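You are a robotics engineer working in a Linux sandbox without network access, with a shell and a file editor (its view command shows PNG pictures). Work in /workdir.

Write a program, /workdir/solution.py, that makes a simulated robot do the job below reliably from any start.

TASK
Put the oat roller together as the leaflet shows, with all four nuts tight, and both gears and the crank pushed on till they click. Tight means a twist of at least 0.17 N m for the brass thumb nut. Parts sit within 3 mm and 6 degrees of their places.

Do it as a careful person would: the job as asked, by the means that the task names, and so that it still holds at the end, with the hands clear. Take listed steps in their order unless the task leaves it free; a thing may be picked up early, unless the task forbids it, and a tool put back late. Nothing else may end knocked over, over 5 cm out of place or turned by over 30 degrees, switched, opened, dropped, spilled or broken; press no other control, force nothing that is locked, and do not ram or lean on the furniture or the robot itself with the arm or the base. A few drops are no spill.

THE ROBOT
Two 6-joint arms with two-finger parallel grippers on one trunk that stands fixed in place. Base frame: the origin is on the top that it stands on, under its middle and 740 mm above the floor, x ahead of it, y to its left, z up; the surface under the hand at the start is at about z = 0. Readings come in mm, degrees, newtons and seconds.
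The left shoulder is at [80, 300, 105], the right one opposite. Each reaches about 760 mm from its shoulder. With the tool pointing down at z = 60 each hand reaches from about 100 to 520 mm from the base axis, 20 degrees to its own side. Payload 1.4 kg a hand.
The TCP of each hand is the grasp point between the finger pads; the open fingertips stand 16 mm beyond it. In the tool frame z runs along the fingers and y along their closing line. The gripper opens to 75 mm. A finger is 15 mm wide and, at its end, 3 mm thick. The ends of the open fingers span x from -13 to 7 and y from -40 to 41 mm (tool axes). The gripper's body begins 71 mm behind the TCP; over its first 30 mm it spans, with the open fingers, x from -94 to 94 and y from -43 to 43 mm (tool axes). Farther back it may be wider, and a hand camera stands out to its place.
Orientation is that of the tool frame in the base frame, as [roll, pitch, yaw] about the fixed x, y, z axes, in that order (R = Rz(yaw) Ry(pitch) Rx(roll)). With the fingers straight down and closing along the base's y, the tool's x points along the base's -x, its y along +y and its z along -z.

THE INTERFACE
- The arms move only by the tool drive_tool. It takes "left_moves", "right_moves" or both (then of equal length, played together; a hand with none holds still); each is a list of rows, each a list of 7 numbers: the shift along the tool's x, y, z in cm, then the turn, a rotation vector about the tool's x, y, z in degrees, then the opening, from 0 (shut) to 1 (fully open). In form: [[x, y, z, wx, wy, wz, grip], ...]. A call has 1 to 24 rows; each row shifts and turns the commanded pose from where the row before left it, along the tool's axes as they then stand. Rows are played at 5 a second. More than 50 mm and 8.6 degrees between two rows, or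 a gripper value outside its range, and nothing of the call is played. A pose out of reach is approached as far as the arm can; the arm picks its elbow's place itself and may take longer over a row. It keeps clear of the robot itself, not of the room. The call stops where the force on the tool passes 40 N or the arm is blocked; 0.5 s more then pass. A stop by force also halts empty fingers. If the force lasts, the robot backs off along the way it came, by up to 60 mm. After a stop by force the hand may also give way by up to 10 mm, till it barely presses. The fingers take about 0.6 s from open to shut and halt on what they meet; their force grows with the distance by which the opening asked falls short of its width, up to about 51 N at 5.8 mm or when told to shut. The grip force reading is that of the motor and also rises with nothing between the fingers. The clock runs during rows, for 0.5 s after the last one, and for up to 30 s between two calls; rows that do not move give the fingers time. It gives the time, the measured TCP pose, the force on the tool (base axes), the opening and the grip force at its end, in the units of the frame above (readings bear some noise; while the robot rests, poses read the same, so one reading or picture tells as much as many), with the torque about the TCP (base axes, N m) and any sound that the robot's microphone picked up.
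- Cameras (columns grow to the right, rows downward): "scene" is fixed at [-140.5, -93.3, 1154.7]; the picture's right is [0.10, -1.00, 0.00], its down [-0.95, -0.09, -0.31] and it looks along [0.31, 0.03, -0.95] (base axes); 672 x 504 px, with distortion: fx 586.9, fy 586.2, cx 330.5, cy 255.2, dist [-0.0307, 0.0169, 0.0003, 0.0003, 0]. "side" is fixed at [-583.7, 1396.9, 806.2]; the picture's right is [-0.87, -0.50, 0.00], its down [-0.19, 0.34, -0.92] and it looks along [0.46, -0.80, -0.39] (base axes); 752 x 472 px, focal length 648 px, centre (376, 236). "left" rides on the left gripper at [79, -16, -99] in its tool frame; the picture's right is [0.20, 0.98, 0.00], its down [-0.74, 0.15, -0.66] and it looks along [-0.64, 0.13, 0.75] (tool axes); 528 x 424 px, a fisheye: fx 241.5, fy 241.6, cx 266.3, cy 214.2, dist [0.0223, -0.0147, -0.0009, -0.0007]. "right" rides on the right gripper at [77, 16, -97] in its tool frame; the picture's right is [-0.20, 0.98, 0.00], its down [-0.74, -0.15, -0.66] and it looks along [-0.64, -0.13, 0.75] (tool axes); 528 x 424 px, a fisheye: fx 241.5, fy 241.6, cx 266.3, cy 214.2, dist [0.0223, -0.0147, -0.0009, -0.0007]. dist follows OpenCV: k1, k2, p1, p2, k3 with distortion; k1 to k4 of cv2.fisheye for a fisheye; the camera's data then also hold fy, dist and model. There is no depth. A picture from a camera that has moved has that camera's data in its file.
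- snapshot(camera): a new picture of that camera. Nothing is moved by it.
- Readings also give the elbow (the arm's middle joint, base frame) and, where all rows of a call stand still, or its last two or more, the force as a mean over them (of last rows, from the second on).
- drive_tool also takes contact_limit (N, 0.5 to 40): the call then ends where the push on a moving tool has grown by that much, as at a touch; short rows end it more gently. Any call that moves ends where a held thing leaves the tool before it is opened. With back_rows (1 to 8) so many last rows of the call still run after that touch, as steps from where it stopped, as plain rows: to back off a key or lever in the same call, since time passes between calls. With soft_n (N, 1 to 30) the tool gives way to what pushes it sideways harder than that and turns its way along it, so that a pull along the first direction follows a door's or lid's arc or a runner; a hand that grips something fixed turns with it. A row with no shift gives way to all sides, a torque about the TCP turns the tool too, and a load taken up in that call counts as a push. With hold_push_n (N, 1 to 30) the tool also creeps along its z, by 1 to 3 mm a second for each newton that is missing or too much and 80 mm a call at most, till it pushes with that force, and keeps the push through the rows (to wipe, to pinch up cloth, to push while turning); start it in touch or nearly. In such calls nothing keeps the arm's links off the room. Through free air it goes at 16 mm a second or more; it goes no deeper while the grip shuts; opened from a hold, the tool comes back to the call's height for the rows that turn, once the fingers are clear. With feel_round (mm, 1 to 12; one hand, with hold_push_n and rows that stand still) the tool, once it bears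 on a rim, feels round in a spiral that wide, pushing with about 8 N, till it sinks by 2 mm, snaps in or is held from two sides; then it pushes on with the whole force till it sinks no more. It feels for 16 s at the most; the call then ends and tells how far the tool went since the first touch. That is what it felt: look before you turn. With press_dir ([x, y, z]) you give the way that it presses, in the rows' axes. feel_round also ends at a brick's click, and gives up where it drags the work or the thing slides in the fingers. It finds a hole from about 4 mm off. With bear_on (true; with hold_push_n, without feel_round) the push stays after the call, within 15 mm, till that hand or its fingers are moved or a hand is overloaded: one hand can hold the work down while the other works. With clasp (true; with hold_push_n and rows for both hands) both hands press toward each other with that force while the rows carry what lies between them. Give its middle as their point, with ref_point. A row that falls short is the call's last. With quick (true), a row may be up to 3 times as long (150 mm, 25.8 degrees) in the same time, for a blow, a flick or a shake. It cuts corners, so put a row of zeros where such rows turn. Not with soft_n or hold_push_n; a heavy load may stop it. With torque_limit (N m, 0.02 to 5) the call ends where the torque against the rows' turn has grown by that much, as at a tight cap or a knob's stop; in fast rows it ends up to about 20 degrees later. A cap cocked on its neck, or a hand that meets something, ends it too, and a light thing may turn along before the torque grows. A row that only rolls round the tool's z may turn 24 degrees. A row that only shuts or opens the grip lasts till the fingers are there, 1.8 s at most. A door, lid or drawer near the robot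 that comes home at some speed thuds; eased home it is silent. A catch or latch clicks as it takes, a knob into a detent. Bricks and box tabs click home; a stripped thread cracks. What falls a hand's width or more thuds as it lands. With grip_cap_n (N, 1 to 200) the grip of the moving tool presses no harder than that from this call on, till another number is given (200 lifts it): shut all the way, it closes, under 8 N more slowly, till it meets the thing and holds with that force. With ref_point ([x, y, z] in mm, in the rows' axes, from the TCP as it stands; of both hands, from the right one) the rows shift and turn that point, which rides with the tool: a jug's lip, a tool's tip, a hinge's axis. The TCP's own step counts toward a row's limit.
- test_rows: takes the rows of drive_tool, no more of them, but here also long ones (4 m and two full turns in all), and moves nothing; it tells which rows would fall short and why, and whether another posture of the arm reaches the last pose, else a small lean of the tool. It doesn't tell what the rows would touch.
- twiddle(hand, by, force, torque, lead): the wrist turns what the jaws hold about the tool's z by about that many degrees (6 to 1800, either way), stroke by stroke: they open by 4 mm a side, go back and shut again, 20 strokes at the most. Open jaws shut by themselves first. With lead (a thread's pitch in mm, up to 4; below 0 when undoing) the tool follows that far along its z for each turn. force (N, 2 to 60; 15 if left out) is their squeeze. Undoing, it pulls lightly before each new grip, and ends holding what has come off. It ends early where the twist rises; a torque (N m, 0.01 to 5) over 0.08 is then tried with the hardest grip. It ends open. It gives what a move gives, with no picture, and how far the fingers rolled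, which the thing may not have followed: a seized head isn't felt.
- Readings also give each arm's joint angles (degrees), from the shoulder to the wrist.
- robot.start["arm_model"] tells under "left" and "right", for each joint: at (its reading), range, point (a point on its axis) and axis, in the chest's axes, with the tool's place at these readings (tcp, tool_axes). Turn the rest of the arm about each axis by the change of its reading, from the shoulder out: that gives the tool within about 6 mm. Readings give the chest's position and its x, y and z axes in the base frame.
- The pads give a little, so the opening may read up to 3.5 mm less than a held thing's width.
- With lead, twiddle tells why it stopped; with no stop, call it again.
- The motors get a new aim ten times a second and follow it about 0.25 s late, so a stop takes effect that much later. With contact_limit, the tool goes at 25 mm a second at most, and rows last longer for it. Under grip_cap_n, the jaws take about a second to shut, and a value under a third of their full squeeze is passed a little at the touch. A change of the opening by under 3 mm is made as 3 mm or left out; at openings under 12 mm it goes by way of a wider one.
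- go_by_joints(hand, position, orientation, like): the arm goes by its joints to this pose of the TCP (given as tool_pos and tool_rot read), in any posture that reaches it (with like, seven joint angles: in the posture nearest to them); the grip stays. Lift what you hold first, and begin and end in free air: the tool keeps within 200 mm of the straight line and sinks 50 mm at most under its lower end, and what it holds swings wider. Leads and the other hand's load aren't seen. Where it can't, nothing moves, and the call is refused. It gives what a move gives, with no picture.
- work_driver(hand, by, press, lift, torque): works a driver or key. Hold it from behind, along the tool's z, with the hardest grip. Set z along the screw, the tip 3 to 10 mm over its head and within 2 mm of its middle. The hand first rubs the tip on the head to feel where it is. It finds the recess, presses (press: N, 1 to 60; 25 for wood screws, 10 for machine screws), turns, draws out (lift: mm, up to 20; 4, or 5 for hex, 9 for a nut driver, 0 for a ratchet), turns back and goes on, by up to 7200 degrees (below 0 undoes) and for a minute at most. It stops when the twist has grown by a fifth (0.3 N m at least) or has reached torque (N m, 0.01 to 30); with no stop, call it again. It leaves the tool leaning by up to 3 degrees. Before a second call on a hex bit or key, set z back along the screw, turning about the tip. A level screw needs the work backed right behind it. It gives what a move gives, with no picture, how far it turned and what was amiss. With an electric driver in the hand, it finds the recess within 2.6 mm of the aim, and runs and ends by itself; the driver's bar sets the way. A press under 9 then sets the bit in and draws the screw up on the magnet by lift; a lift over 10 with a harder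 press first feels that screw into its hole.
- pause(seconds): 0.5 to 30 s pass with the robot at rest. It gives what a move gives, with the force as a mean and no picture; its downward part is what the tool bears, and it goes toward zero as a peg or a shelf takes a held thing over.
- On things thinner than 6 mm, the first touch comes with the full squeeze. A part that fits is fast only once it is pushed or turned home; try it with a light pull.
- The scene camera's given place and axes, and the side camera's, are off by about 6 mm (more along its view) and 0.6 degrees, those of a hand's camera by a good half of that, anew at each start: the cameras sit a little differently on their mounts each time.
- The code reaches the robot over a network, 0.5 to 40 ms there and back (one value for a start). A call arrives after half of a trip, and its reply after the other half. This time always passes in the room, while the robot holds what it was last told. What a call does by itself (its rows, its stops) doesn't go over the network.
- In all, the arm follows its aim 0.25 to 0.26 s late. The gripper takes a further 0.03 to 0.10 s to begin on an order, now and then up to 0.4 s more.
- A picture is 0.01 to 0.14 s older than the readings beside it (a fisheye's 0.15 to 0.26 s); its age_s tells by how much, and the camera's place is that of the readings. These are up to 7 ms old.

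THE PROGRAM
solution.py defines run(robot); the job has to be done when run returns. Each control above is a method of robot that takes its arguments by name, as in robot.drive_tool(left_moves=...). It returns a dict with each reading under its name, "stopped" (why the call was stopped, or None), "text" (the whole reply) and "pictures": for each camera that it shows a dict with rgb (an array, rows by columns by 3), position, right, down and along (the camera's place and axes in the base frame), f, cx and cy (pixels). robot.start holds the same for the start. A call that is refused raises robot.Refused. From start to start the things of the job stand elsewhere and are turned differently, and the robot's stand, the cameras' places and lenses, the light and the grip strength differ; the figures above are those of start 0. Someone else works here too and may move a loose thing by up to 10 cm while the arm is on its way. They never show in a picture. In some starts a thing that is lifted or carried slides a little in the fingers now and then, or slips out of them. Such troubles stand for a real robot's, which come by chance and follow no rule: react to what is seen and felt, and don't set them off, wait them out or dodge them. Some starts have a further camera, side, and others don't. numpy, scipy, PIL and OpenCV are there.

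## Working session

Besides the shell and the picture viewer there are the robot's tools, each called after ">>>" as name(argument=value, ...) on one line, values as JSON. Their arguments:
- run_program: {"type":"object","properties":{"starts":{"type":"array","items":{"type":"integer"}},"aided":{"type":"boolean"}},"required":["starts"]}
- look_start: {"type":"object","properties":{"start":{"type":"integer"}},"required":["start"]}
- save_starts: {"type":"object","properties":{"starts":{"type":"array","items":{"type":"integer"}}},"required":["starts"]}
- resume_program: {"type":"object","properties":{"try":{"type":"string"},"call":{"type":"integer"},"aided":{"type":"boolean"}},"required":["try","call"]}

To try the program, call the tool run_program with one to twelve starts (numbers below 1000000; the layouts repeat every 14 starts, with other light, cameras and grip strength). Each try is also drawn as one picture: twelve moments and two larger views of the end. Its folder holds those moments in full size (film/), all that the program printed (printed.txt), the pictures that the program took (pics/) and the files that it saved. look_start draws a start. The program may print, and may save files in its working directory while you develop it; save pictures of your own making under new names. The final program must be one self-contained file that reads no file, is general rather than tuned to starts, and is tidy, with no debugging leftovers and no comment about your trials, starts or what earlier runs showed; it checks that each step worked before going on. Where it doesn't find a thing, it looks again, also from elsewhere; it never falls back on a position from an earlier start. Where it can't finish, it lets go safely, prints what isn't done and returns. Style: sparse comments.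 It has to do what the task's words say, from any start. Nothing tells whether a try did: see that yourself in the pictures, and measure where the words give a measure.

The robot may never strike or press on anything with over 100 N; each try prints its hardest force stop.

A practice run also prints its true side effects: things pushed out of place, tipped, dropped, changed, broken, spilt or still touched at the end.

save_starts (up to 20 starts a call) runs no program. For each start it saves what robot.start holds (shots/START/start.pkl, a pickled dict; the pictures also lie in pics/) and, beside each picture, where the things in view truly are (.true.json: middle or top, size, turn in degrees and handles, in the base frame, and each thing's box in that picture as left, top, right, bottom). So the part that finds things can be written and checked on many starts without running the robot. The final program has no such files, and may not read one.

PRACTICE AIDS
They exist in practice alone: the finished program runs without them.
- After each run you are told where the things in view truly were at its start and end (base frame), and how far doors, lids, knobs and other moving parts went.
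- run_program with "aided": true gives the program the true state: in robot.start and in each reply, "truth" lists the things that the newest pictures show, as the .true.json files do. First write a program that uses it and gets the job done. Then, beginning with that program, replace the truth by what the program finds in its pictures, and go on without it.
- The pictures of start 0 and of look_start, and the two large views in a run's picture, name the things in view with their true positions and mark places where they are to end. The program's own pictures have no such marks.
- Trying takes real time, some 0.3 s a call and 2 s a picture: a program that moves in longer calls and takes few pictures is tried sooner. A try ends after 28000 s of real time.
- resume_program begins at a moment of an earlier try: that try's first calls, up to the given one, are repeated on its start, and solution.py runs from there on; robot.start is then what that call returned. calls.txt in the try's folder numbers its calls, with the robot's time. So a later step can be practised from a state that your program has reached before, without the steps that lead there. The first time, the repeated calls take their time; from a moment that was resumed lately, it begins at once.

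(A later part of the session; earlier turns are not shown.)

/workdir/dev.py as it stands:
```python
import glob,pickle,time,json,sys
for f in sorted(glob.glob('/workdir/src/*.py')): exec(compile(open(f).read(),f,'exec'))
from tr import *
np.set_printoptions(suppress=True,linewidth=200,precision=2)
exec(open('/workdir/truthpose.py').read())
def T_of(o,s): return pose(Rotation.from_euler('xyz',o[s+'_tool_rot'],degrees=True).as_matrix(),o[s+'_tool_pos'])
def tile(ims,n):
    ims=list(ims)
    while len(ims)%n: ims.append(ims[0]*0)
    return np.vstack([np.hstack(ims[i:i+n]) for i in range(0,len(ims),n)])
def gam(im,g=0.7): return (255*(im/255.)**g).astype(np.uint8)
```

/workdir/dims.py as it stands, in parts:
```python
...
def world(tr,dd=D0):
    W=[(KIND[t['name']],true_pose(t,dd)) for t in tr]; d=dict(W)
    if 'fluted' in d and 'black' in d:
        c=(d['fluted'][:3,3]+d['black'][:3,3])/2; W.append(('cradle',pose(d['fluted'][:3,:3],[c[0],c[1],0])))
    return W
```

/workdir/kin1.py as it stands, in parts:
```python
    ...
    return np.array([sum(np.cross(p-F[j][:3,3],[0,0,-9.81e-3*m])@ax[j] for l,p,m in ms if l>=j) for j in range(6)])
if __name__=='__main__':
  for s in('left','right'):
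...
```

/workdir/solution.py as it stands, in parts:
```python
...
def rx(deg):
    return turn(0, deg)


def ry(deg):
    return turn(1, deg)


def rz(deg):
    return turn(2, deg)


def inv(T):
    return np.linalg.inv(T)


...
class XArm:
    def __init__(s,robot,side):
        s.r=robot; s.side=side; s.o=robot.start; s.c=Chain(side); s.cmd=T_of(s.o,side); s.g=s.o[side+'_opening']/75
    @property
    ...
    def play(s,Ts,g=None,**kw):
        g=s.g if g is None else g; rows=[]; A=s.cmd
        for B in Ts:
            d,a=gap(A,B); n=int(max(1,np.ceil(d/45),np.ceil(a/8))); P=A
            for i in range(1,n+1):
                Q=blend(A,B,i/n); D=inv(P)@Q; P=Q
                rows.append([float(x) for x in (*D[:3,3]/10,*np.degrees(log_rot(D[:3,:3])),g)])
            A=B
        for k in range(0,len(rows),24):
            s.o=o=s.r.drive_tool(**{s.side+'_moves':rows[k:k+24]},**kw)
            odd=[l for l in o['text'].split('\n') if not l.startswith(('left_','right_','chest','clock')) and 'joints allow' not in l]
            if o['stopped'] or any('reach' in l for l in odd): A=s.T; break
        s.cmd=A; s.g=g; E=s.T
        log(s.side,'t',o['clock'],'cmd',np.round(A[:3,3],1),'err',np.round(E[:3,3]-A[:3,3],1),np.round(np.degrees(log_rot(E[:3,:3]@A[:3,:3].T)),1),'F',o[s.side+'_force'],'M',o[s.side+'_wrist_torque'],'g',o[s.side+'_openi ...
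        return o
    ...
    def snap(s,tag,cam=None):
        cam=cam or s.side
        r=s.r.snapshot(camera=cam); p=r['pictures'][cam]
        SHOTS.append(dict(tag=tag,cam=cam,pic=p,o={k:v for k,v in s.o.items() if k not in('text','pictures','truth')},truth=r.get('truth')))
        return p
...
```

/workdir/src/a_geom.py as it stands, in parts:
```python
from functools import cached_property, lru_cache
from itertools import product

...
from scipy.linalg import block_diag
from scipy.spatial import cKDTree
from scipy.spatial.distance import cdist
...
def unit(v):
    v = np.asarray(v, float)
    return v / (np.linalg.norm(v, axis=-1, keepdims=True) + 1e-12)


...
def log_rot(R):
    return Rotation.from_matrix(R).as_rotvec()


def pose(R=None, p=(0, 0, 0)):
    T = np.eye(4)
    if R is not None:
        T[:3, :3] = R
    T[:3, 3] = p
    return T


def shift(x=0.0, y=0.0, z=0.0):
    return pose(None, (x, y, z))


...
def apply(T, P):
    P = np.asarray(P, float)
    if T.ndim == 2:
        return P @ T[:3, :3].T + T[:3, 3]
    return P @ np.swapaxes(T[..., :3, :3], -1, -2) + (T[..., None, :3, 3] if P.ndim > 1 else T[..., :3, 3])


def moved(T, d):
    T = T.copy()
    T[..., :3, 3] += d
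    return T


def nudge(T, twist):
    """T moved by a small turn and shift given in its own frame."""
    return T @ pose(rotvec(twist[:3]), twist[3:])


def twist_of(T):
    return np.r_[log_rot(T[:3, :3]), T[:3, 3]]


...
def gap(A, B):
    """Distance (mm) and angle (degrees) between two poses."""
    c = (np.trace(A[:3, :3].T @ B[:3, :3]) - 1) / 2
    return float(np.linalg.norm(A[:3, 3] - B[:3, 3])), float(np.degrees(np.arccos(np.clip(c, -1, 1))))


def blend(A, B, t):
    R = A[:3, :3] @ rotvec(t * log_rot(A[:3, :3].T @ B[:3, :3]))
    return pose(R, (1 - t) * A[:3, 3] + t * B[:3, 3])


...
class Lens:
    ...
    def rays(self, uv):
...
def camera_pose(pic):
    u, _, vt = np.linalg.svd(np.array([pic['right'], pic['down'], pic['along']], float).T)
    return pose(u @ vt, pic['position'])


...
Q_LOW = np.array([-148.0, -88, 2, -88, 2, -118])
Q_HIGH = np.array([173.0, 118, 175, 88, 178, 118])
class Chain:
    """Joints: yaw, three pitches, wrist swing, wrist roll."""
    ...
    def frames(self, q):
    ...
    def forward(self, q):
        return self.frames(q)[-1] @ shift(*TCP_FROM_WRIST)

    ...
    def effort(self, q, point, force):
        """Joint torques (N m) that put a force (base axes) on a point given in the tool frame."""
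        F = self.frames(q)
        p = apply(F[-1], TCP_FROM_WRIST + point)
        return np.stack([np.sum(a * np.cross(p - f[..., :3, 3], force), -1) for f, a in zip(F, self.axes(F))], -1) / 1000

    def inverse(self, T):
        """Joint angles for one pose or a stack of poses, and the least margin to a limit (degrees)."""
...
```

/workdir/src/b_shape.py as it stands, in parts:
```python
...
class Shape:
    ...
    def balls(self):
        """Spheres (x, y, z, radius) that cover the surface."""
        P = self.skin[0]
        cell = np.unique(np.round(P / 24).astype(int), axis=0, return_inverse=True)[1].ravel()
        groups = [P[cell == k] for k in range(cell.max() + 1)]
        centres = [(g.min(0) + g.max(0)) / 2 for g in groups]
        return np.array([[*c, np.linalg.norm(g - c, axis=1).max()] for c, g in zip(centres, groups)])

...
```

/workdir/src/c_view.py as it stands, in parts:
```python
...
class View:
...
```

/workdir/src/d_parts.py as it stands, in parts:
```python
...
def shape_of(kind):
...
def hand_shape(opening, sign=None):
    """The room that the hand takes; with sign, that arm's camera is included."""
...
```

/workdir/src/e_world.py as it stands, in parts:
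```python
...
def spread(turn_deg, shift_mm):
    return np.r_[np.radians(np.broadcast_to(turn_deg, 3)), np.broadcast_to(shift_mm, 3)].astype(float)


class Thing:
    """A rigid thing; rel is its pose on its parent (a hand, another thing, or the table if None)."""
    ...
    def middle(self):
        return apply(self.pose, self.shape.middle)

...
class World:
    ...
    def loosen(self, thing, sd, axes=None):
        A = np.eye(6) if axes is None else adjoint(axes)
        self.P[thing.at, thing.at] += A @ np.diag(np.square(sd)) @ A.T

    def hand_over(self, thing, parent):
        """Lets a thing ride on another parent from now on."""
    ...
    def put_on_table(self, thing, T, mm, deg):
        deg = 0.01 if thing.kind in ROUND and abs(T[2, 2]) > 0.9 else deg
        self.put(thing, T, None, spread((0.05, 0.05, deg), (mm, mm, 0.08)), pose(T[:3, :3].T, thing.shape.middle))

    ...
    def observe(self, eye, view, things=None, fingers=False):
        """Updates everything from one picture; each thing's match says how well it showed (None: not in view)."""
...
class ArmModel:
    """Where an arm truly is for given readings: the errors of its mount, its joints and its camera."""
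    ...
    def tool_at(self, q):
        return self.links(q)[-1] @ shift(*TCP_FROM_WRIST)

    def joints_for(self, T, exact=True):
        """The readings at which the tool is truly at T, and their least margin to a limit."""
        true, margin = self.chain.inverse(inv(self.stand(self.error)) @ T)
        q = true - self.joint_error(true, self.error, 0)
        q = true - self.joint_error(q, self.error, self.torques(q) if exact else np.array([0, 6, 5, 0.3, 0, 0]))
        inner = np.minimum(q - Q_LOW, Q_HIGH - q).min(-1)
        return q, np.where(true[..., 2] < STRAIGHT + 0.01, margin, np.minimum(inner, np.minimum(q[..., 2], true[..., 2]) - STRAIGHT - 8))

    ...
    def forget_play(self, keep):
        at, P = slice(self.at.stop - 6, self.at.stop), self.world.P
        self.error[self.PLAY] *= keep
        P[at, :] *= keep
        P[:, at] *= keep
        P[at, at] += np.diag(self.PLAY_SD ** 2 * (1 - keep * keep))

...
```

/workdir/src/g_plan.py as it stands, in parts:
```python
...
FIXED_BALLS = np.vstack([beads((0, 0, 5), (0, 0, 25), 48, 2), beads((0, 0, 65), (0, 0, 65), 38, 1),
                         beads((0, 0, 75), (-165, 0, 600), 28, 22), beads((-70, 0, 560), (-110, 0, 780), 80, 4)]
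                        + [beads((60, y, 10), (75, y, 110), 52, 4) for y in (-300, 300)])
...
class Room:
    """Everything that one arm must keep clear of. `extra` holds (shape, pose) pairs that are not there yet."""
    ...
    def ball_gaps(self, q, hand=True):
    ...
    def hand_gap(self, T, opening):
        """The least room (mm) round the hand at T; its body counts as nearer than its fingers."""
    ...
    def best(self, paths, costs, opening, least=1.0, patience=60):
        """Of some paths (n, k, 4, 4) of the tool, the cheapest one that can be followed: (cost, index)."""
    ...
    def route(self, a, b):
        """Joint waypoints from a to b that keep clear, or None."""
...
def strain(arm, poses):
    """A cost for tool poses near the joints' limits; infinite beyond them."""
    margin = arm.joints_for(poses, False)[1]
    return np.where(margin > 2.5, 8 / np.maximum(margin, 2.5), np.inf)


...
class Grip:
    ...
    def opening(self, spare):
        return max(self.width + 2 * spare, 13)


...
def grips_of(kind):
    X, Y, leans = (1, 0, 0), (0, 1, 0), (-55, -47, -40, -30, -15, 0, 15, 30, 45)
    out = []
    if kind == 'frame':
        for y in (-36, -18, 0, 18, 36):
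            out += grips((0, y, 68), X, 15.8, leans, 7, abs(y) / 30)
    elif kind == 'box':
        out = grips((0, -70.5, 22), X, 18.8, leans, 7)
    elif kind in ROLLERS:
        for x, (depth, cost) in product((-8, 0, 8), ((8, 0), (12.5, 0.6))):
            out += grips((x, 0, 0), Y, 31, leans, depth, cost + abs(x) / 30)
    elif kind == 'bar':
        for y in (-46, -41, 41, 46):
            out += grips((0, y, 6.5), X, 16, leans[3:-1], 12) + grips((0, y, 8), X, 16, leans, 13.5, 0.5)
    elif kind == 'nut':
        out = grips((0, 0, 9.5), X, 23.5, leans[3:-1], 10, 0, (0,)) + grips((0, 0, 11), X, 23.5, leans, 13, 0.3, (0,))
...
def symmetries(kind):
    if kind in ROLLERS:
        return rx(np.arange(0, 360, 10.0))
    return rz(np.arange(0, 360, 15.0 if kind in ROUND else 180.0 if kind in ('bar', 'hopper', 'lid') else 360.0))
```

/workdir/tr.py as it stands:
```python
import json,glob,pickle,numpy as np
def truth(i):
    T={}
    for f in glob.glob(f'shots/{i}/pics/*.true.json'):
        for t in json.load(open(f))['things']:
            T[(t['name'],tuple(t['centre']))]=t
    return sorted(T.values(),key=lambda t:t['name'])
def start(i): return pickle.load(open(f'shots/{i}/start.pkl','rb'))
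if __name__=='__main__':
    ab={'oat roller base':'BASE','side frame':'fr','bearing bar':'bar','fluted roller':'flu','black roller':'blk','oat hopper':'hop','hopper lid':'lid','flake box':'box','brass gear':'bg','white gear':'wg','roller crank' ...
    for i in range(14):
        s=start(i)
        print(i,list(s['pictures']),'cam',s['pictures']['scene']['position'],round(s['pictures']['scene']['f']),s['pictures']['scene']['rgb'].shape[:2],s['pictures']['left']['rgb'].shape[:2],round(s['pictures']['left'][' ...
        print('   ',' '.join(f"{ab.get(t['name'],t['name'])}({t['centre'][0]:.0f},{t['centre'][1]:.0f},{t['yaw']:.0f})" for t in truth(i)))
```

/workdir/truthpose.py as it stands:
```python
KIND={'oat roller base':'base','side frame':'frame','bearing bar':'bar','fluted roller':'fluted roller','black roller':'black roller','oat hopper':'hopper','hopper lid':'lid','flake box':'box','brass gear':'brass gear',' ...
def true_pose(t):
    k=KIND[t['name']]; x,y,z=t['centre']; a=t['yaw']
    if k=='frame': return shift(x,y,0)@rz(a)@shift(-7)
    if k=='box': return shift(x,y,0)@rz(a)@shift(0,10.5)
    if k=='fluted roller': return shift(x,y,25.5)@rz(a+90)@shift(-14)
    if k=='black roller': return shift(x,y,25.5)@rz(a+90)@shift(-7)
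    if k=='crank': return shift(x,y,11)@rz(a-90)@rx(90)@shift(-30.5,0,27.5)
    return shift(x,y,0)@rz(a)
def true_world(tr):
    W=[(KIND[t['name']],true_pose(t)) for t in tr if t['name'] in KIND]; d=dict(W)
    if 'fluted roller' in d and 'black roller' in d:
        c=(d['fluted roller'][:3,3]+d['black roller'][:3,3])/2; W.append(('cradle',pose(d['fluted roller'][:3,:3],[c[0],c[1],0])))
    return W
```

```bash
cd /workdir; cat > t3.py <<'E'
exec(open('dev.py').read())
W=World(); A=ArmModel(W,'right'); A.grip=40
K=shift(2000,0,0)
def add(kind,rel):
    t=Thing(W,kind,K@rel); W.things.append(t)
add('base',np.eye(4))
UP,OUT=np.array([0,0,1.]),np.array([1.,0,0])
G=shift(48,0,SHAFT_Z)
seats=[('frame',shift(39,0,PLATE),UP,106),('frame',shift(-39,0,PLATE)@rz(180),UP,106),('box',shift(0,1,PLATE),UP,82),
('black roller',shift(0,16,SHAFT_Z),UP,21),('fluted roller',shift(0,-16,SHAFT_Z),UP,21),('bar',shift(39,0,100),UP,24),('bar',shift(-39,0,100),UP,24)]
seats+=[('nut',shift(x,y,110),UP,14) for x,y in STUDS]
seats+=[('white gear',G@shift(0,16)@ry(90),OUT,12),('brass gear',G@shift(13,-16)@ry(90),OUT,13),('crank',G@shift(12,-16),OUT,14),('hopper',shift(0,0,110),UP,11),('lid',shift(0,0,180),UP,6)]
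res=[]
for kind,rel,out,entry in seats:
    room=Room(A); room.balls=room.balls[:1]; t0=time.time()
    A_j=A.joints_for; A.joints_for=lambda T,e=True:(np.array([0,-80,100,0,90,0.]),0)
    paths=[]; costs=[]
    syms=symmetries(kind) if kind!='crank' else rx(np.arange(-90,91,30.))
    for g in grips_of(kind):
        if kind=='nut' and (g.cost>0.01): continue
        for s in (syms[::2] if len(syms)>20 else syms):
            T=K@rel@s@g.tool
            if T[2,2]>0.3: continue
            P=np.array([T,moved(T,out*entry/2),T@shift(z=-30),moved(T,out*(entry+15))])
            if all(room.hand_gap(p,g.opening(2))>0.8 for p in P): paths.append(inv(K)@P); costs.append(g.cost)
    A.joints_for=A_j
    print(kind,len(paths),'%.1f'%(time.time()-t0)); res.append((kind,np.array(paths),np.array(costs)))
    add(kind,rel if kind!='brass gear' else shift(-13)@rel)
pickle.dump(res,open('seatpaths.pkl','wb'))
E
python3 t3.py
cat > t4.py <<'E'
exec(open('dev.py').read())
res=pickle.load(open('seatpaths.pkl','rb')); c=Chain('right')
for kind,P,cost in res:
    if not len(P): continue
    print(kind,'   rows r=200..560; cols yaw 0..330; best margin'+('/torque' if kind in('white gear','brass gear','crank') else ''))
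    out=[]
    for r in range(200,570,60):
        row=''
        for y in range(0,360,30):
            B=shift(60+r,-300,0)@rz(y); q,m=c.inverse(B@P); m=m.min(1); m=np.where(np.hypot(*(c.frames(q[:,0])[3][:,:2,3]-c.foot[:2]).T)>110,m,-9)
            row+='%3d'%m.max() if m.max()>3 else '  .'
            if kind in('white gear','brass gear','crank'):
                tq=np.abs(c.effort(q[:,0],np.array([0,0,12.]),-20*B[:3,0])[:,3:]).max(1); row+='/%.1f'%tq[m>3].min() if m.max()>3 else '    '
        out.append(row)
    print('\n'.join(out) if kind in('white gear','brass gear','crank') else ' |'.join(o[::1][:18] for o in out))
E
python3 t4.py
```

```text
frame 80 0.6
frame 80 0.4
box 7 0.3
black roller 177 6.9
fluted roller 44 5.8
bar 196 1.6
bar 196 1.6
nut 12 0.2
nut 12 0.1
nut 12 0.1
nut 12 0.1
white gear 71 0.9
brass gear 102 0.7
crank 89 1.9
hopper 146 1.5
lid 216 2.2
frame    rows r=200..560; cols yaw 0..330; best margin
  .  7 27 28 16  6 |  . 15 35 34 31 17 |  . 20 43 42 40 25 |  . 20 52 49 45 29 |  . 14 51 55 55 29 |  .  . 47 61 55 24 |  .  . 32 58 52  8
frame    rows r=200..560; cols yaw 0..330; best margin
  .  6 16 28 27  7 |  . 17 31 34 35 15 |  . 25 40 42 43 20 |  . 29 45 49 52 20 |  . 29 55 55 51 14 |  . 24 55 61 47  . |  .  8 52 58 32  .
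box    rows r=200..560; cols yaw 0..330; best margin
  7  8  7  7  7  8 |  8  6  4  3  4  6 |  6  .  .  .  .  . |  .  .  .  .  .  . |  .  .  .  .  .  . |  .  .  .  .  .  . |  .  .  .  .  .  .
black roller    rows r=200..560; cols yaw 0..330; best margin
 31 27 23  6 23 27 | 39 39 37 26 37 39 | 47 48 44 32 44 48 | 56 52 51 34 51 52 | 61 61 58 33 58 61 | 67 64 58 32 58 64 | 64 66 56 31 56 66
fluted roller    rows r=200..560; cols yaw 0..330; best margin
  9  .  .  .  .  . | 20  .  .  .  .  . | 23  .  .  .  .  . | 23  .  .  .  .  . | 26  .  .  .  .  . | 28  .  .  .  .  . | 30  .  .  .  .  .
bar    rows r=200..560; cols yaw 0..330; best margin
  6 19 38 38 29 17 |  6 27 46 46 43 27 |  3 33 52 50 46 35 |  . 34 52 59 57 36 |  . 30 54 60 60 37 |  .  9 52 67 61 38 |  .  . 51 68 56 24
bar    rows r=200..560; cols yaw 0..330; best margin
  . 17 29 38 38 19 |  5 27 43 46 46 27 |  6 35 46 50 52 33 |  4 36 57 59 52 34 |  . 37 60 60 54 30 |  . 38 61 67 52  9 |  . 24 56 68 51  .
nut    rows r=200..560; cols yaw 0..330; best margin
  3  4  4  4  4  4 |  4  4  4  4  4  4 |  4  4  3  .  .  . |  3  .  .  .  .  . |  .  .  .  .  .  . |  .  .  .  .  .  . |  .  .  .  .  .  .
nut    rows r=200..560; cols yaw 0..330; best margin
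  3  .  .  .  4  4 |  4  4  4  4  4  4 |  4  4  4  4  4  3 |  3  4  4  3  .  . |  .  .  .  .  .  . |  .  .  .  .  .  . |  .  .  .  .  .  .
nut    rows r=200..560; cols yaw 0..330; best margin
  4  4  4  4  4  4 |  4  4  4  4  4  4 |  .  .  .  .  3  4 |  .  .  .  .  .  . |  .  .  .  .  .  . |  .  .  .  .  .  . |  .  .  .  .  .  .
nut    rows r=200..560; cols yaw 0..330; best margin
  4  4  4  .  .  . |  4  4  4  4  4  4 |  .  3  4  4  4  4 |  .  .  .  3  4  4 |  .  .  .  .  .  . |  .  .  .  .  .  . |  .  .  .  .  .  .
white gear    rows r=200..560; cols yaw 0..330; best margin/torque
  .      .      .      5/2.3  7/1.9  6/0.3  4/0.9  5/0.3 10/1.0  .      .      .    
  .      .      .     21/1.9 26/1.0 15/0.1 26/1.0 26/0.2 16/0.9  4/1.5  .      .    
  .      .      .     22/1.5 33/0.4 37/1.0 31/1.6 40/0.8 20/0.4 15/1.5  .      .    
  .      .      .     23/1.4 33/0.2 44/2.2 36/1.6 48/0.1 27/0.2 16/1.3  .      .    
  .      .      .     26/1.2 37/0.1 53/0.2 45/1.5 52/0.2 28/0.1 16/1.1  .      .    
  .      .      .     29/1.2 40/0.1 55/0.2 57/0.8 52/0.1 25/0.1 21/1.3  .      .    
  .      .      .     31/1.3 43/0.1 59/0.1 64/0.8 49/0.1 23/0.1 26/1.6  .      .    
brass gear    rows r=200..560; cols yaw 0..330; best margin/torque
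  .      .      .     10/2.3 15/1.3  5/0.4 10/0.1  7/0.4  6/2.0  4/3.0  .      .    
  .      .      .     22/1.8 31/1.0 22/0.2  8/1.0 13/0.2 24/1.0 18/1.9  .      .    
  .      .      .     22/1.5 39/0.4 37/0.1 30/1.5 37/0.9 35/0.4 22/1.5  .      .    
  .      .      .     24/1.3 36/0.3 46/0.1 35/1.6 43/0.4 37/0.2 23/1.4  .      .    
  .      .      .     26/1.2 33/0.1 51/0.2 43/1.5 52/0.2 34/0.1 25/1.3  .      .    
  .      .      .     29/1.2 37/0.1 52/0.1 54/0.8 55/0.2 38/0.1 28/1.1  .      .    
  .      .      .     31/1.6 40/0.1 61/0.1 65/0.8 57/0.1 41/0.1 30/1.3  .      .    
crank    rows r=200..560; cols yaw 0..330; best margin/torque
 25/2.6 35/3.1 38/3.0 37/2.5 33/2.3 20/1.6  5/2.6  9/2.4 12/2.2 22/2.4 36/2.4 31/2.1
 23/3.0 39/3.2 44/2.8 45/2.4 39/1.6 29/1.9 16/1.9 18/1.8 27/1.6 35/2.5 42/2.4 35/2.3
 18/3.1 39/3.2 53/2.9 55/2.1 46/1.5 35/1.9 33/1.7 33/1.9 38/1.5 42/2.3 50/2.8 36/2.4
  .     37/3.1 54/2.6 57/2.0 56/1.8 41/1.8 40/1.8 43/1.7 43/1.7 50/1.9 53/2.8 34/2.5
  .     32/3.0 52/2.6 55/1.8 55/1.9 47/1.9 45/1.9 49/1.8 53/1.9 57/1.9 52/2.6 30/2.5
  .     12/3.0 55/2.5 46/2.2 50/1.9 53/1.9 56/1.9 51/1.4 59/1.9 67/1.7 52/2.6 12/2.5
  .      .     53/3.0 43/2.5 47/1.9 59/2.0 60/1.9 60/1.6 62/1.9 66/2.3 55/2.9  .    
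hopper    rows r=200..560; cols yaw 0..330; best margin
 15 14 18 14 18 18 | 35 22 35 38 35 35 | 50 48 48 51 48 44 | 60 54 55 60 55 49 | 62 56 57 61 57 49 | 59 55 55 61 55 40 | 38 39 52 53 52  8
lid    rows r=200..560; cols yaw 0..330; best margin
  9  9  9  9  9  9 | 30 30 30 30 30 30 | 49 49 49 49 49 49 | 56 56 56 56 56 56 | 58 58 58 58 58 58 | 57 57 57 57 57 57 | 41 41 41 41 41 41
```

```bash
cd /workdir; cat > src/h_arm.py <<'E'


# ---------------------------------------------------------------- moving an arm

UP = np.array([0.0, 0.0, 1.0])
STIFFNESS = np.array([300, 440, 400, 11, 14.5, 11]) * np.pi / 180


class Trouble(Exception):
    """A step did not work; it may be tried again."""


class Arm(ArmModel):
    """`aim` is the commanded pose as far as it is known, `target` the readings it should lead to."""

    def __init__(self, robot, world, side):
        super().__init__(world, side)
        self.robot, self.heard = robot, ''
        self.read(robot.start)
        self.target, self.aim, self.grip = self.q, self.chain.forward(self.q), self.opening
        self.push = None

    def read(self, reply):
        R = Rotation.from_euler('xyz', reply[self.side + '_tool_rot'], degrees=True).as_matrix()
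        self.q = self.chain.inverse(pose(R, reply[self.side + '_tool_pos']))[0]
        self.opening = reply[self.side + '_opening']
        self.force = np.array(reply.get(self.side + '_mean force', reply[self.side + '_force']), float)
        self.torque = np.array(reply[self.side + '_wrist_torque'], float)
        self.stopped = reply.get('stopped')
        self.heard += reply.get('text', '').lower()
        self.note(reply)  #D

    @property
    def held(self):
        return next((t for t in self.world.things if t.parent is self), None)

    def give(self, q, push=None):
        """How far the soft joints must be aimed beyond q to carry the load and put a (point, force) on it."""
        loads = [push] if push else []
        if self.held and self.load:
            loads.append((apply(self.held.rel, self.held.shape.middle), self.load * UP))
        return sum((self.chain.effort(q, *load) for load in loads), np.zeros(np.shape(q))) / STIFFNESS

    def resync(self):
        self.target, self.push = self.q, None
        self.aim = self.chain.forward(self.q + self.give(self.q))

    def play(self, aims, grips, **options):
        rows = []
        for B, grip in zip(aims, grips):
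            d, a = gap(self.aim, B)
            count, A = int(max(d / 48, a / 8.3)) + 1, self.aim
            for k in range(count):
                C = blend(A, B, (k + 1) / count)
                step, self.aim = twist_of(inv(self.aim) @ C), C
                rows.append([*map(float, step[3:] / 10), *map(float, np.degrees(step[:3])), min(grip, 75) / 75])
        self.grip = grips[-1]
        calls = -(-len(rows) // 24)
        for k in range(calls):
            part = rows[k * len(rows) // calls:(k + 1) * len(rows) // calls]
            reply = self.robot.drive_tool(**{self.side + '_moves': part}, **options)
            self.read(reply)
            if self.stopped or 'out of reach' in reply['text']:
                self.stopped = self.stopped or 'out of reach'
                self.resync()
                return False
        return True

    def follow(self, way, pace=35, trust=0.5, push=None, grip=None, rest=1, **options):
        """Goes through joint waypoints; in free air, `trust` of the remaining error is learnt."""
        way = [self.target, *way]
        Q = np.vstack([np.linspace(a, b, int(np.abs(a - b).max()) + 2) for a, b in zip(way, way[1:])])
        share = np.linspace(0, 1, len(Q))[:, None]
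        Q = Q + share * self.give(Q, push) + (1 - share) * self.give(Q, self.push)
        T = self.chain.forward(Q)
        turns = np.degrees(np.linalg.norm(log_rot(np.swapaxes(T[:-1, :3, :3], 1, 2) @ T[1:, :3, :3]), axis=1))
        time = np.cumsum(np.r_[0, np.maximum(np.linalg.norm(np.diff(T[:, :3, 3], axis=0), axis=1) / pace,
                                             turns / min(7.5, pace / 2)) + 1e-9])
        count = int(time[-1] + 1 + 1.2 * (time[-1] > 1))
        speed = np.minimum(np.minimum(np.arange(count), np.arange(count)[::-1]) + 1, 2.0)
        at = np.cumsum(speed) / speed.sum() * time[-1]
        aims = self.chain.forward(np.stack([np.interp(at, time, joint) for joint in Q.T], -1))
        aims = [*aims, *[aims[-1]] * rest]
        self.target, self.push = way[-1], push
        if not self.play(aims, [self.grip if grip is None else grip] * len(aims), **options):
            return False
        self.aim = blend(self.aim, self.chain.forward(self.q + self.give(self.q, push)), trust)
        return True

    def line(self, T, pace=12, **options):
        A = self.tool_at(self.target)
        count = int(max(gap(A, T)) / 5) + 1
        Q, margin = self.joints_for(np.array([blend(A, T, (k + 1) / count) for k in range(count)]))
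        if margin.min() < -3:
            raise Trouble('a pose is out of reach')
        return self.follow(np.clip(Q, Q_LOW - 1, Q_HIGH + 1), pace, **options)

    def settle(self, T, point, free=UP, within=0.35):
        """Brings a point of the tool frame to where T has it; along `free` a larger error is let pass."""
        for _ in range(5):
            error = apply(self.pose, point) - apply(T, point)
            if np.linalg.norm(error - 0.65 * free * (error @ free)) < within and gap(self.pose, T)[1] < 0.5:
                break
            self.line(T, trust=0.6)
        log('settle', np.round(error, 2))  #D

    def travel(self, q, grip=None):
        self.grip = max(self.grip, grip or 0)
        way = Room(self).route(self.target, q)
        if way is None:
            raise Trouble('no clear way for the %s arm' % self.side)
        if not self.follow(way[1:], 32 if self.held else 42, grip=grip):
            raise Trouble('the %s arm was stopped on its way: %s' % (self.side, self.stopped))

    def fingers(self, opening, **options):
        return self.play([self.aim] * 2, [opening] * 2, **options)

    def look(self, things=None):
        reply = self.robot.snapshot(camera=self.side)
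        self.read(reply)
        self.view = View(reply['pictures'][self.side])
        self.forget_play(np.exp(-np.abs(self.q - self.seen_at).max() / 15))
        self.seen_at = self.q
        before = self.camera  #D
        tracks = self.world.observe(self, self.view, things, self.held is None and self.opening > 12)
        self.looks += any(t.thing.match > 0.38 for t in tracks if t.thing in self.world.things)
        self.drawn(tracks, before)  #D
E
cat > src/i_job.py <<'E'


# ---------------------------------------------------------------- carrying things

class Place:
    """Where a thing is to go: it comes in against `out` and first meets its seat `entry` before the goal."""

    def __init__(self, goal, out=UP, entry=0.0, turns=None, upright=False):
        self.goal, self.out, self.entry, self.turns, self.upright = goal, out, entry, turns, upright

    def at(self, distance, goal=None):
        return moved(self.goal if goal is None else goal, self.out * distance)

    def goals(self, kind):
        return self.goal @ (symmetries(kind) if self.turns is None else self.turns)

    def paths(self, G):
        return np.stack([G, self.at(self.entry / 2, G), G @ shift(z=-18), G @ shift(z=-36), self.at(self.entry + 16, G)], -3)


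def pick_paths(G):
    return np.stack([G, G @ shift(z=-18), G @ shift(z=-42), moved(G, 22 * UP)], -3)


def slant(paths):
    """A cost for a tilted closing line; infinite where the hand would dip into the table."""
    low = apply(paths[:, 0], hand_shape(20, 1.0).hull)[..., 2].min(-1)
    return np.where(low > -3, 0.6 * paths[:, 0, 2, 1] ** 2, np.inf)


class Choices:
    """What each grip would cost one arm at one end of a carry; the exact cost is worked out on demand."""

    def __init__(self, room, grips, paths, spares):
        self.room, self.grips, self.paths, self.spares, self.known = room, grips, paths, spares, {}
        self.costs = slant(paths.reshape(-1, *paths.shape[2:])).reshape(paths.shape[:2])
        self.bound = (self.costs + strain(room.arm, paths).max(-1)).min(1)

    def exact(self, i):
        """Cost, index of the path, and the room to leave beside each finger."""
        if i not in self.known:
            for k, spare in enumerate(self.spares):
                cost, j = self.room.best(self.paths[i], self.costs[i], self.grips[i].opening(spare))
                self.known[i] = cost + k, j, spare
                if j is not None:
                    break
        return self.known[i]

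    def some(self, count):
        """Indices of workable grips, spread over the cheaper ones."""
        order = [i for i in np.argsort(self.bound + [g.cost for g in self.grips]) if self.bound[i] < np.inf]
        return list(islice((i for i in order if self.exact(i)[0] < np.inf), count))


def pick_choices(room, kind, T, grips):
    tools = np.array([g.tool for g in grips])[:, None]
    return Choices(room, grips, pick_paths(T @ symmetries(kind) @ tools), (6, 3))


def place_choices(room, kind, place, grips):
    tools = np.array([g.tool for g in grips])[:, None]
    choices = Choices(room, grips, place.paths(place.goals(kind) @ tools), (3.5, 2))
    if place.upright:
        choices.bound[tools[:, 0, 2, 2] > -0.99] = np.inf
    return choices


def cheapest(first, second):
    """The grip that serves both ends of a carry best: (cost, index)."""
    own = np.array([g.cost for g in first.grips])
    bound, found = own + first.bound + second.bound, (np.inf, None)
    for i in np.argsort(bound):
        if bound[i] >= found[0] - 0.3:
            break
        cost = own[i] + second.exact(i)[0]
        if cost + first.bound[i] < found[0] and cost + first.exact(i)[0] < found[0]:
            found = cost + first.exact(i)[0], i
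    return found


class Hands:
    """Picking up and putting down."""

    def __init__(self, robot):
        self.robot, self.world = robot, World()
        self.arms = [Arm(robot, self.world, side) for side in ('left', 'right')]

    def park(self, arm, yaws=(-20, -50, 10, -80, 40)):
        for yaw in yaws:
            q = np.array([yaw, -28, 95, 55, 90, 0.0])
            if np.abs(arm.target - q).max() < 1 or Room(arm).ball_gaps(q[None]).min() > 15:
                return arm.travel(q) if np.abs(arm.target - q).max() >= 1 else None

    def clear_for(self, arm):
        for other in self.arms:
            if other is not arm:
                self.park(other)

    def sight(self, arm, thing):
        arm.look()
        if (thing.match or 0) < 0.38:
            raise Trouble('the %s is not where it was' % thing.kind)

    def pick(self, arm, thing, choices, i):
        _, j, spare = choices.exact(i)
        grip, turn = choices.grips[i], symmetries(thing.kind)[j]
        tool, centre = turn @ grip.tool, apply(turn, grip.centre)
        contact = apply(inv(tool), centre)
        log('PICK', thing.kind, arm.side, np.round(thing.pose[:3, 3]), 'tool z', np.round((thing.pose @ tool)[:3, 2], 2), 'x', np.round((thing.pose @ tool)[:3, 0], 2), 'centre', grip.centre, 'cost', grip.cost, choices.exact(i))  #D
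        self.clear_for(arm)
        arm.travel(arm.joints_for(thing.pose @ tool @ shift(z=-42))[0], grip.opening(spare))
        self.world.loosen(thing, spread((0, 0, 1), (1, 1, 0)), pose(thing.pose[:3, :3].T, thing.shape.middle))
        self.sight(arm, thing)
        arm.line(thing.pose @ tool @ shift(z=-18))
        self.sight(arm, thing)
        arm.line(thing.pose @ tool, 8)
        arm.settle(thing.pose @ tool, contact, within=0.6)
        self.world.hand_over(thing, arm)
        arm.fingers(0)
        arm.grip, lying = 0, thing.pose
        log('closed', arm.opening, 'for', grip.width, 'rel', np.round(twist_of(inv(tool) @ inv(thing.rel)) * [57.3, 57.3, 57.3, 1, 1, 1], 1))  #D
        if not grip.width - 4.5 < arm.opening < grip.width + 2.5 or arm.opening < 0.8:
            self.let_go(arm, grip.opening(spare), None)
            raise Trouble('the grip on the %s failed' % thing.kind)
        axes = pose(tool[:3, :3], centre)
        self.world.loosen(thing, spread((1.5, 0.5, 1.5), (0.4, 1.5, 0.4)), axes)
        self.world.pin(thing, inv(tool), spread((0.5, 20, 0.5), (20, 0.2, 20)), axes)
        arm.load, arm.hold = WEIGHT.get(thing.kind, 0.3), Grip(tool, centre, grip.width, grip.cost)
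        arm.line(moved(arm.pose, 22 * UP), 8, rest=2)
        self.check_hold(arm, 1.0)

    def check_hold(self, arm, slip):
        thing = arm.held
        self.world.loosen(thing, spread((0.2, 1.5 * slip, 0.2), (slip, 0.1, slip)), pose(arm.hold.tool[:3, :3], arm.hold.centre))
        arm.look()
        log('in hand', np.round(twist_of(inv(arm.hold.tool) @ inv(thing.rel)) * [57.3, 57.3, 57.3, 1, 1, 1], 1), thing.match, 'F', arm.force, arm.torque)  #D

    def let_go(self, arm, opening, parent):
        thing = arm.held
        self.world.hand_over(thing, parent)
        arm.load = 0.0
        arm.target = arm.q
        arm.play([arm.chain.forward(arm.q)] * 3, [arm.grip, opening, opening])
        self.world.loosen(thing, spread(0.7, 0.7))
        arm.line(arm.pose @ shift(z=-36), 8)

    def carry(self, arm, place):
        """Brings the held thing to just before its place; returns the goal chosen and the room beside the fingers."""
        thing = arm.held
        grip = Grip(inv(thing.rel), arm.hold.centre, arm.hold.width, 0)
        cost, j, spare = place_choices(Room(arm, alone=True), thing.kind, place, [grip]).exact(0)
        if j is None:
            raise Trouble('the %s cannot be put in place as it is held' % thing.kind)
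        turn = inv(place.goal) @ place.goals(thing.kind)[j]
        log('CARRY', thing.kind, cost, 'tool z', np.round((place.goal @ turn @ grip.tool)[:3, 2], 2))  #D
        arm.travel(arm.joints_for(place.at(place.entry + 16) @ turn @ grip.tool)[0])
        self.check_hold(arm, 1.5)
        return turn, spare

    def set_down(self, arm, T):
        thing, place = arm.held, Place(T, turns=np.eye(4)[None])
        _, spare = self.carry(arm, place)
        arm.line(place.at(-1.5) @ inv(thing.rel), 4, trust=0)
        self.let_go(arm, arm.hold.opening(spare), None)
        self.world.put_on_table(thing, T, 2, 3)
        arm.look()

    def insert(self, arm, locate, bite=5):
        """Feeds the held thing into the place that `locate` gives from what is known; True once it has entered."""
        thing = arm.held
        turn, spare = self.carry(arm, locate())
        for offset in ((0, 0), (0, 0), (1, 0), (-0.5, 0.9), (-0.5, -0.9), (0.9, 1.6), (-1.8, 0), (0.9, -1.6)):
            for _ in range(2):
                place = locate()
                T = place.at(place.entry + 3) @ turn @ inv(thing.rel)
                arm.line(T, 6)
                arm.look()
                place = locate()
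                if gap(T @ thing.rel, place.at(place.entry + 3) @ turn)[0] < 1.5:
                    break
            side = unit(np.cross(place.out, (0.1, 1, 0.1)))
            aside = offset[0] * side + offset[1] * np.cross(place.out, side)
            T = moved(place.at(place.entry + 2.5), aside) @ turn @ inv(thing.rel)
            arm.line(T)
            arm.settle(T, thing.rel[:3, 3], place.out)
            before = arm.force
            depth = min(bite, place.entry)
            arm.line(moved(T, -place.out * (2.5 + depth)), 1.5, trust=0, rest=2)
            left = (thing.pose[:3, 3] - place.goal[:3, 3]) @ place.out
            log('bite', offset, 'left', round(left, 1), 'of', place.entry, 'F', arm.force - before, arm.torque, 'off', np.round(twist_of(inv(place.goal @ turn) @ thing.pose) * [57.3, 57.3, 57.3, 1, 1, 1], 1))  #D
            if left < place.entry - depth + 1.8 and (arm.force - before) @ place.out < 5:
                return turn, spare
            arm.line(T, 3, trust=0)
        raise Trouble('the %s does not go in' % thing.kind)
E
cat > src/j_kit.py <<'E'


# ---------------------------------------------------------------- the job

class Job(Hands):
    @property
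    def base(self):
        return self.world.of('base')[0]

    def loose(self, kind):
        return [t for t in self.world.of(kind) if not t.fitted]

    def options(self, things, places):
        """Direct carries as (cost, arm, thing, pick choices, grip index, place index), cheapest first."""
        found = []
        for arm in self.arms:
            room = Room(arm, alone=True)
            grips = grips_of(things[0].kind)
            picks = [pick_choices(room, t.kind, t.pose, grips) for t in things]
            for (thing, first), (k, place) in product(zip(things, picks), enumerate(places)):
                if first.bound.min() < np.inf:
                    cost, i = cheapest(first, place_choices(Room(arm, (thing,), alone=True), thing.kind, place, grips))
                    if i is not None:
                        found.append((cost, arm, thing, first, i, k))
        return sorted(found, key=lambda f: f[0])

    def free_spots(self, thing):
        """Middles of clear places on the table, which surely reaches as far as things stand on it."""
        stands = np.array([t.middle[:2] for t in self.world.things if not t.lost] + [(60, 300), (60, -300), (0, 0)])
        edges = ConvexHull(stands).equations
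        grid = np.array(list(product(range(60, 640, 30), range(-660, 661, 30))), float)
        grid = grid[(grid @ edges[:, :2].T + edges[:, 2]).max(1) < -25]
        room = Room(self.arms[0], (thing,), alone=True)
        taken = cKDTree(np.vstack([room.points[:, :2], FIXED_BALLS[:3, :2]]))
        space = np.minimum(taken.query(grid)[0], np.linalg.norm(grid, axis=1) - 50) - thing.shape.radius
        return grid[space > 14], space[space > 14]

    def relay(self, thing, places):
        """Sets a thing down where a hand can take it on to one of the places."""
        kind, grips = thing.kind, grips_of(thing.kind)
        spots, space = self.free_spots(thing)
        spin = rz(np.arange(0, 1 if kind in ROUND else 360, 20.0))
        lying = shift(*-thing.middle[:2]) @ thing.pose
        stops = (np.array([shift(*s) for s in spots])[:, None] @ spin @ lying).reshape(-1, 4, 4)
        cost = np.repeat(20 / np.minimum(space, 70), len(spin))
        legs = [[], []]
        for arm in self.arms:
            room = Room(arm, (thing,), alone=True)
            first = pick_choices(Room(arm, alone=True), kind, thing.pose, grips)
            legs[0] += [(arm, room, first, i, first.exact(i)[0]) for i in first.some(8)]
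            for place in places:
                last = place_choices(room, kind, place, grips)
                legs[1] += [(arm, room, last, i, last.exact(i)[0]) for i in last.some(8)]
        log('relay', kind, [len(l) for l in legs], len(stops))  #D
        if not legs[0] or not legs[1]:
            raise Trouble('the %s cannot be %s' % (kind, 'put in place' if legs[0] else 'reached'))
        turns = symmetries(kind)[::3] if kind in ROUND else symmetries(kind)[:1] if kind in ROLLERS else symmetries(kind)
        tables = []
        for leg in legs:
            table = []
            for arm, _, _, i, known in leg:
                G = stops[:, None] @ turns @ grips[i].tool
                table.append(known + grips[i].cost + np.maximum(strain(arm, G), strain(arm, G @ shift(z=-42))).min(1))
            tables.append(np.array(table))
        cost += tables[0].min(0) + tables[1].min(0)
        for s in np.argsort(cost)[:40]:
            if cost[s] == np.inf:
                break
            (arm, room, first, i, _), (taker, _, _, k, _) = (leg[t[:, s].argmin()] for leg, t in zip(legs, tables))
            then = Room(taker, (thing,), [(thing.shape, stops[s])], True)
            there = place_choices(room, kind, Place(stops[s]), [grips[i]]).exact(0)
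            if there[1] is not None and pick_choices(then, kind, stops[s], [grips[k]]).exact(0)[1] is not None:
                self.pick(arm, thing, first, i)
                return self.set_down(arm, stops[s])
        raise Trouble('no place to set the %s down' % kind)

    def fetch(self, things, locators):
        """Gets one of the things into a hand that can put it in one of the places."""
        for _ in range(3):
            places = [locate() for locate in locators]
            found = self.options(things, places)
            if found:
                _, arm, thing, first, i, k = found[0]
                self.pick(arm, thing, first, i)
                return arm, thing, k
            self.relay(min(things, key=lambda t: np.linalg.norm(t.middle - places[0].goal[:3, 3])), places)
        raise Trouble('the %s cannot be brought to its place' % things[0].kind)

    def seat(self, rel, entry, out=UP, **more):
        return lambda: Place(self.base.pose @ rel, self.base.pose[:3, :3] @ out, entry, **more)

    def drop_in(self, things, locators, play):
        """Fits a part that only needs lowering into its place."""
        arm, thing, k = self.fetch(things, locators)
        turn, spare = self.insert(arm, locators[k])
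        place = locators[k]()
        arm.line(place.at(-1.5) @ turn @ inv(thing.rel), 6, trust=0, rest=2)
        log('down', 'F', arm.force, arm.torque, 'off', np.round(twist_of(inv(place.goal @ turn) @ thing.pose) * [57.3, 57.3, 57.3, 1, 1, 1], 1))  #D
        self.let_go(arm, arm.hold.opening(spare), self.base)
        goal = inv(self.base.pose) @ place.goal @ turn
        self.world.pin(thing, goal, play)
        arm.look()
        log('SEATED', thing.kind, thing.match, np.round(twist_of(inv(goal) @ thing.rel) * [57.3, 57.3, 57.3, 1, 1, 1], 1))  #D
        thing.fitted = True
        return k

    def each(self, kind, locators, play):
        locators = list(locators)
        while locators:
            locators.pop(self.drop_in(self.loose(kind), locators, play))

    def frames(self):
        self.each('frame', [self.seat(rz(a) @ shift(STUD_X, 0, PLATE), STUD_TOP - PLATE) for a in (0, 180)], spread((0.1, 0.1, 0.8), (0.6, 0.6, 0.1)))

    def box(self):
        self.each('box', [self.seat(shift(0, -1, PLATE), FRAME_TOP - PLATE)], spread((0.1, 0.1, 1), (1, 1, 0.1)))

    def rollers(self):
        for kind, y in (('black roller', ROLLER_Y), ('fluted roller', -ROLLER_Y)):
            self.each(kind, [self.seat(shift(0, y, SHAFT_Z), 21)], spread((50, 0.2, 0.5), (0.7, 0.5, 0.2)))

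    def bars(self):
        self.each('bar', [self.seat(shift(a * STUD_X, 0, FRAME_TOP), STUD_TOP - FRAME_TOP) for a in (-1, 1)], spread((0.2, 0.2, 0.7), (0.5, 0.5, 0.1)))
E
cat > src/z_dev.py <<'E'


import pickle, time, os, traceback
np.set_printoptions(suppress=True, linewidth=250, precision=2)
LOG = None
T0 = time.time()


def log(*a):
    global LOG
    LOG = LOG or open('log.txt', 'w')
    print('%d %.0f' % (Counter.n, time.time() - T0), *a, file=LOG, flush=True)


class Counter:
    n, pics, truth = 0, 0, {}

    def __init__(self, robot):
        self.robot, self.start, self.Refused = robot, robot.start, robot.Refused

    def __getattr__(self, name):
        def call(**kw):
            r = getattr(self.robot, name)(**kw)
            Counter.n += 1
            Counter.last = r
            return r
        return call


def note(self, reply):
    odd = [l for l in reply.get('text', '').split('\n') if l and not l.startswith(('left_', 'right_', 'chest', 'clock', 'picture')) and 'joints allow' not in l]
    if odd and 'pictures' in reply and not reply['pictures']: log('   !', odd)


def drawn(self, tracks, before):
    log('  look', self.side, 'pic%d' % Counter.n, np.round(gap(before, self.camera), 1), ' '.join('%s%.0f' % (getattr(t.thing, 'kind', 'F')[:3], t.quality * 100) for t in tracks))
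    os.makedirs('ov', exist_ok=True)
    im = cv2.resize((255 * (self.view.rgb[..., ::-1] / 255) ** 0.7).astype(np.uint8), None, fx=2, fy=2, interpolation=cv2.INTER_CUBIC)
    for t in tracks:
        for p in t.uv: im[int(np.clip(2 * p[1] + 1, 0, 847)), int(np.clip(2 * p[0] + 1, 0, 1055))] = (0, 255, 0) if t.quality > 0.38 else (0, 0, 255)
    cv2.imwrite('ov/%d.jpg' % Counter.n, im, [1, 92])


Arm.note, Arm.drawn = note, drawn


class Saver(pickle.Pickler):
    def persistent_id(self, o):
        if isinstance(o, Counter): return 'robot'
        if isinstance(o, View): return 'none'
        if isinstance(o, type) and globals().get(o.__name__) is o and o.__module__ == Job.__module__: return 'class ' + o.__name__
        if isinstance(o, Shape): return 'shape ' + next(k for k in list(COUNT) + list(ROLLERS) if shape_of(k) is o)


class Loader(pickle.Unpickler):
    def persistent_load(self, k):
        return self.robot if k == 'robot' else None if k == 'none' else globals()[k[6:]] if k.startswith('class') else shape_of(k[6:])


def checkpoint(job, name):
    log('CHECKPOINT', name, 'call', Counter.n)
    with open('ck_%s.pkl' % name, 'wb') as f: Saver(f).dump((job, Counter.n))


def restore(path, robot):
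    l = Loader(open(path, 'rb')); l.robot = robot
    job, Counter.n = l.load()
    return job


def aided_start(job, robot):
    things = {(t['name'], tuple(t['centre'])): t for t in robot.start['truth']}
    for i in range(14):
        known = {(t['name'], tuple(t['centre'])): t for f in glob.glob('/workdir/shots/%d/pics/*.true.json' % i) + glob.glob('/workdir/shots/%d/pics/*.true.json' % (i + 14)) for t in json.load(open(f))['things']}
        if len(set(known) & set(things)) > 5: things.update(known); break
    rng = np.random.default_rng(0)
    for k, T in true_world(list(things.values())):
        t = Thing(job.world, k, T); job.world.things.append(t); job.world.put_on_table(t, moved(T, np.r_[rng.normal(size=2) * 1.5, 0]), 2, 2)
    log('things', len(job.world.things))


import glob, json
E
cat > mk.sh <<'E'
cat src/*.py truthpose.py e.py > solution.py
E
cat > e.py <<'E'
def run(robot):
    robot=Counter(robot)
    try:
        job=Job(robot); aided_start(job,robot)
        t=Thing(job.world,'leaflet',shift(590,160,0)@rz(0)); job.world.things.append(t)
        for a in job.arms:
            a.look(); a.look()
        for step in ('frames','box','rollers','bars'):
            getattr(job,step)(); checkpoint(job,step)
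    except Exception: log(traceback.format_exc())
E
sed -i 's/^from itertools import product/from itertools import islice, product/; s/^from scipy.spatial import cKDTree/from scipy.spatial import ConvexHull, cKDTree/' src/a_geom.py
sed -i "s/        out = grips((0, -70.5, 22), X, 18.8, leans, 7)/        out = grips((0, -70.5, 22), X, 18.8, leans, 7) + grips((0, -74.5, 23), X, 18.8, leans, 9, 0.5)/" src/g_plan.py
cat > t2.py <<'E'
exec(open('dev.py').read())
pic=start(4)['pictures']['scene']; C=camera_pose(pic); L=Lens(pic)
for uv in ((120,712-504),(282,684-504)):
    d=C[:3,:3]@L.rays(np.array(uv,float)); print(C[:3,3]-d*C[2,3]/d[2])
E
python3 t2.py
```

```text
[624.38 295.24   0.  ]
[ 617.53 -142.15    0.  ]
```

```bash
cd /workdir; sed -i 's/shift(590,160,0)@rz(0)/shift(621,77,0)@rz(-1)/' e.py; sh mk.sh; cat > mock.py <<'E'
# kinematic stand-in for the robot: no pictures, perfect tracking; for debugging the planner
exec(open('dev.py').read())
import os; os.makedirs('/tmp/mock',exist_ok=True)
class Mock:
    class Refused(Exception): pass
    def __init__(s,st):
        s.start=st; s.T={k:T_of(st,k) for k in('left','right')}; s.g={k:75. for k in s.T}; s.job=None; s.rows=0
    def reply(s):
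        r={'text':'','stopped':None,'pictures':{}}
        for k,T in s.T.items():
            r.update({k+'_tool_pos':T[:3,3].copy(),k+'_tool_rot':Rotation.from_matrix(T[:3,:3]).as_euler('xyz',degrees=True),k+'_opening':s.g[k],k+'_force':[0,0,0],k+'_wrist_torque':[0,0,0]})
        return r
    def drive_tool(s,**kw):
        for k in s.T:
            for r in kw.get(k+'_moves',[]):
                assert np.linalg.norm(r[:3])<=5 and np.linalg.norm(r[3:6])<=8.6
                s.T[k]=nudge(s.T[k],np.r_[np.radians(r[3:6]),np.array(r[:3])*10]); s.g[k]=r[6]*75; s.rows+=1
                if r[6]==0: s.g[k]=s.width
        return s.reply()
def fake_look(self,things=None):
    Counter.pics+=1
    for t in self.world.things: t.match=0.9
Arm.look=fake_look
STIFFNESS=STIFFNESS*1e4
_pick=Hands.pick
def pick(self,arm,thing,choices,i):
    self.robot.robot.width=choices.grips[i].width; return _pick(self,arm,thing,choices,i)
Hands.pick=pick
def log(*a):
    if a[0] not in('settle','closed','in hand','bite','down'): print('%d %.1f'%(Counter.n,time.time()-T0),*a)
def mock_job(i,leaf):
    st=start(i); st['truth']=truth(i); robot=Counter(Mock(st)); job=Job(robot); aided_start(job,robot)
    job.world.things.append(Thing(job.world,'leaflet',leaf)); return job
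if __name__=='__main__':
    job=mock_job(4,shift(621,77,0))
    for step in ('frames','box','rollers','bars'): getattr(job,step)()
    print(Counter.pics,job.robot.robot.rows)
E
python3 mock.py 2>&1 | cut -c1-220 | tail -40
```

```text
54 4.1 CARRY black roller 0.46762726671239085 tool z [ 0.26 -0.   -0.97]
61 4.8 SEATED black roller 0.9 [-0.3 -0.   0.  -0.  -0.  -0. ]
61 11.7 relay fluted roller [8, 8] 1044
61 11.8 PICK fluted roller right [ 232. -380.   26.] tool z [ 0.   -0.26 -0.97] x [-0.    0.97 -0.26] centre [0. 0. 0.] cost 0.07438016528925619 (np.float64(0.5814188342231443), np.int64(0), 6)
66 12.3 CARRY fluted roller 0.2317133418957121 tool z [-0.    0.26 -0.97]
71 14.7 PICK fluted roller left [150.  77.  26.] tool z [ 0.   -0.26 -0.97] x [-0.    0.97 -0.26] centre [8. 0. 0.] cost 0.34104683195592284 (np.float64(0.48258210130971435), np.int64(0), 6)
77 15.0 CARRY fluted roller 1.1039435243173248 tool z [ 0.24 -0.91 -0.33]
84 15.2 SEATED fluted roller 0.9 [ 0.2 -0.  -0.   0.  -0.  -0. ]
84 21.7 PICK bar right [338.  17.   0.] tool z [ 0.25 -0.06 -0.97] x [-0.94  0.22 -0.26] centre [  0. -46.   8.] cost 0.5743801652892562 (np.float64(0.8987083086171133), np.int64(1), 6)
Traceback (most recent call last):
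  File "/workdir/mock.py", line 36, in <module>
    for step in ('frames','box','rollers','bars'): getattr(job,step)()
                                                   ~~~~~~~~~~~~~~~~~^^
  File "/workdir/src/j_kit.py", line 123, in bars
    self.each('bar', [self.seat(shift(a * STUD_X, 0, FRAME_TOP), STUD_TOP - FRAME_TOP) for a in (-1, 1)], spread((0.2, 0.2, 0.7), (0.5, 0.5, 0.1)))
    ~~~~~~~~~^^^^^^^^^^^^^^^^^^^^^^^^^^^^^^^^^^^^^^^^^^^^^^^^^^^^^^^^^^^^^^^^^^^^^^^^^^^^^^^^^^^^^^^^^^^^^^^^^^^^^^^^^^^^^^^^^^^^^^^^^^^^^^^^^^^^^^
  File "/workdir/src/j_kit.py", line 110, in each
    locators.pop(self.drop_in(self.loose(kind), locators, play))
                 ~~~~~~~~~~~~^^^^^^^^^^^^^^^^^^^^^^^^^^^^^^^^^^
  File "/workdir/src/j_kit.py", line 94, in drop_in
    arm, thing, k = self.fetch(things, locators)
                    ~~~~~~~~~~^^^^^^^^^^^^^^^^^^
  File "/workdir/src/j_kit.py", line 84, in fetch
    self.pick(arm, thing, first, i)
    ~~~~~~~~~^^^^^^^^^^^^^^^^^^^^^^
  File "/workdir/mock.py", line 27, in pick
    self.robot.robot.width=choices.grips[i].width; return _pick(self,arm,thing,choices,i)
                                                          ~~~~~^^^^^^^^^^^^^^^^^^^^^^^^^^
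  File "/workdir/src/i_job.py", line 110, in pick
    self.clear_for(arm)
    ~~~~~~~~~~~~~~^^^^^
  File "/workdir/src/i_job.py", line 97, in clear_for
    self.park(other)
    ~~~~~~~~~^^^^^^^
  File "/workdir/src/i_job.py", line 92, in park
    return arm.travel(q) if np.abs(arm.target - q).max() >= 1 else None
           ~~~~~~~~~~^^^
  File "/workdir/src/h_arm.py", line 111, in travel
    raise Trouble('no clear way for the %s arm' % self.side)
Trouble: no clear way for the left arm
```

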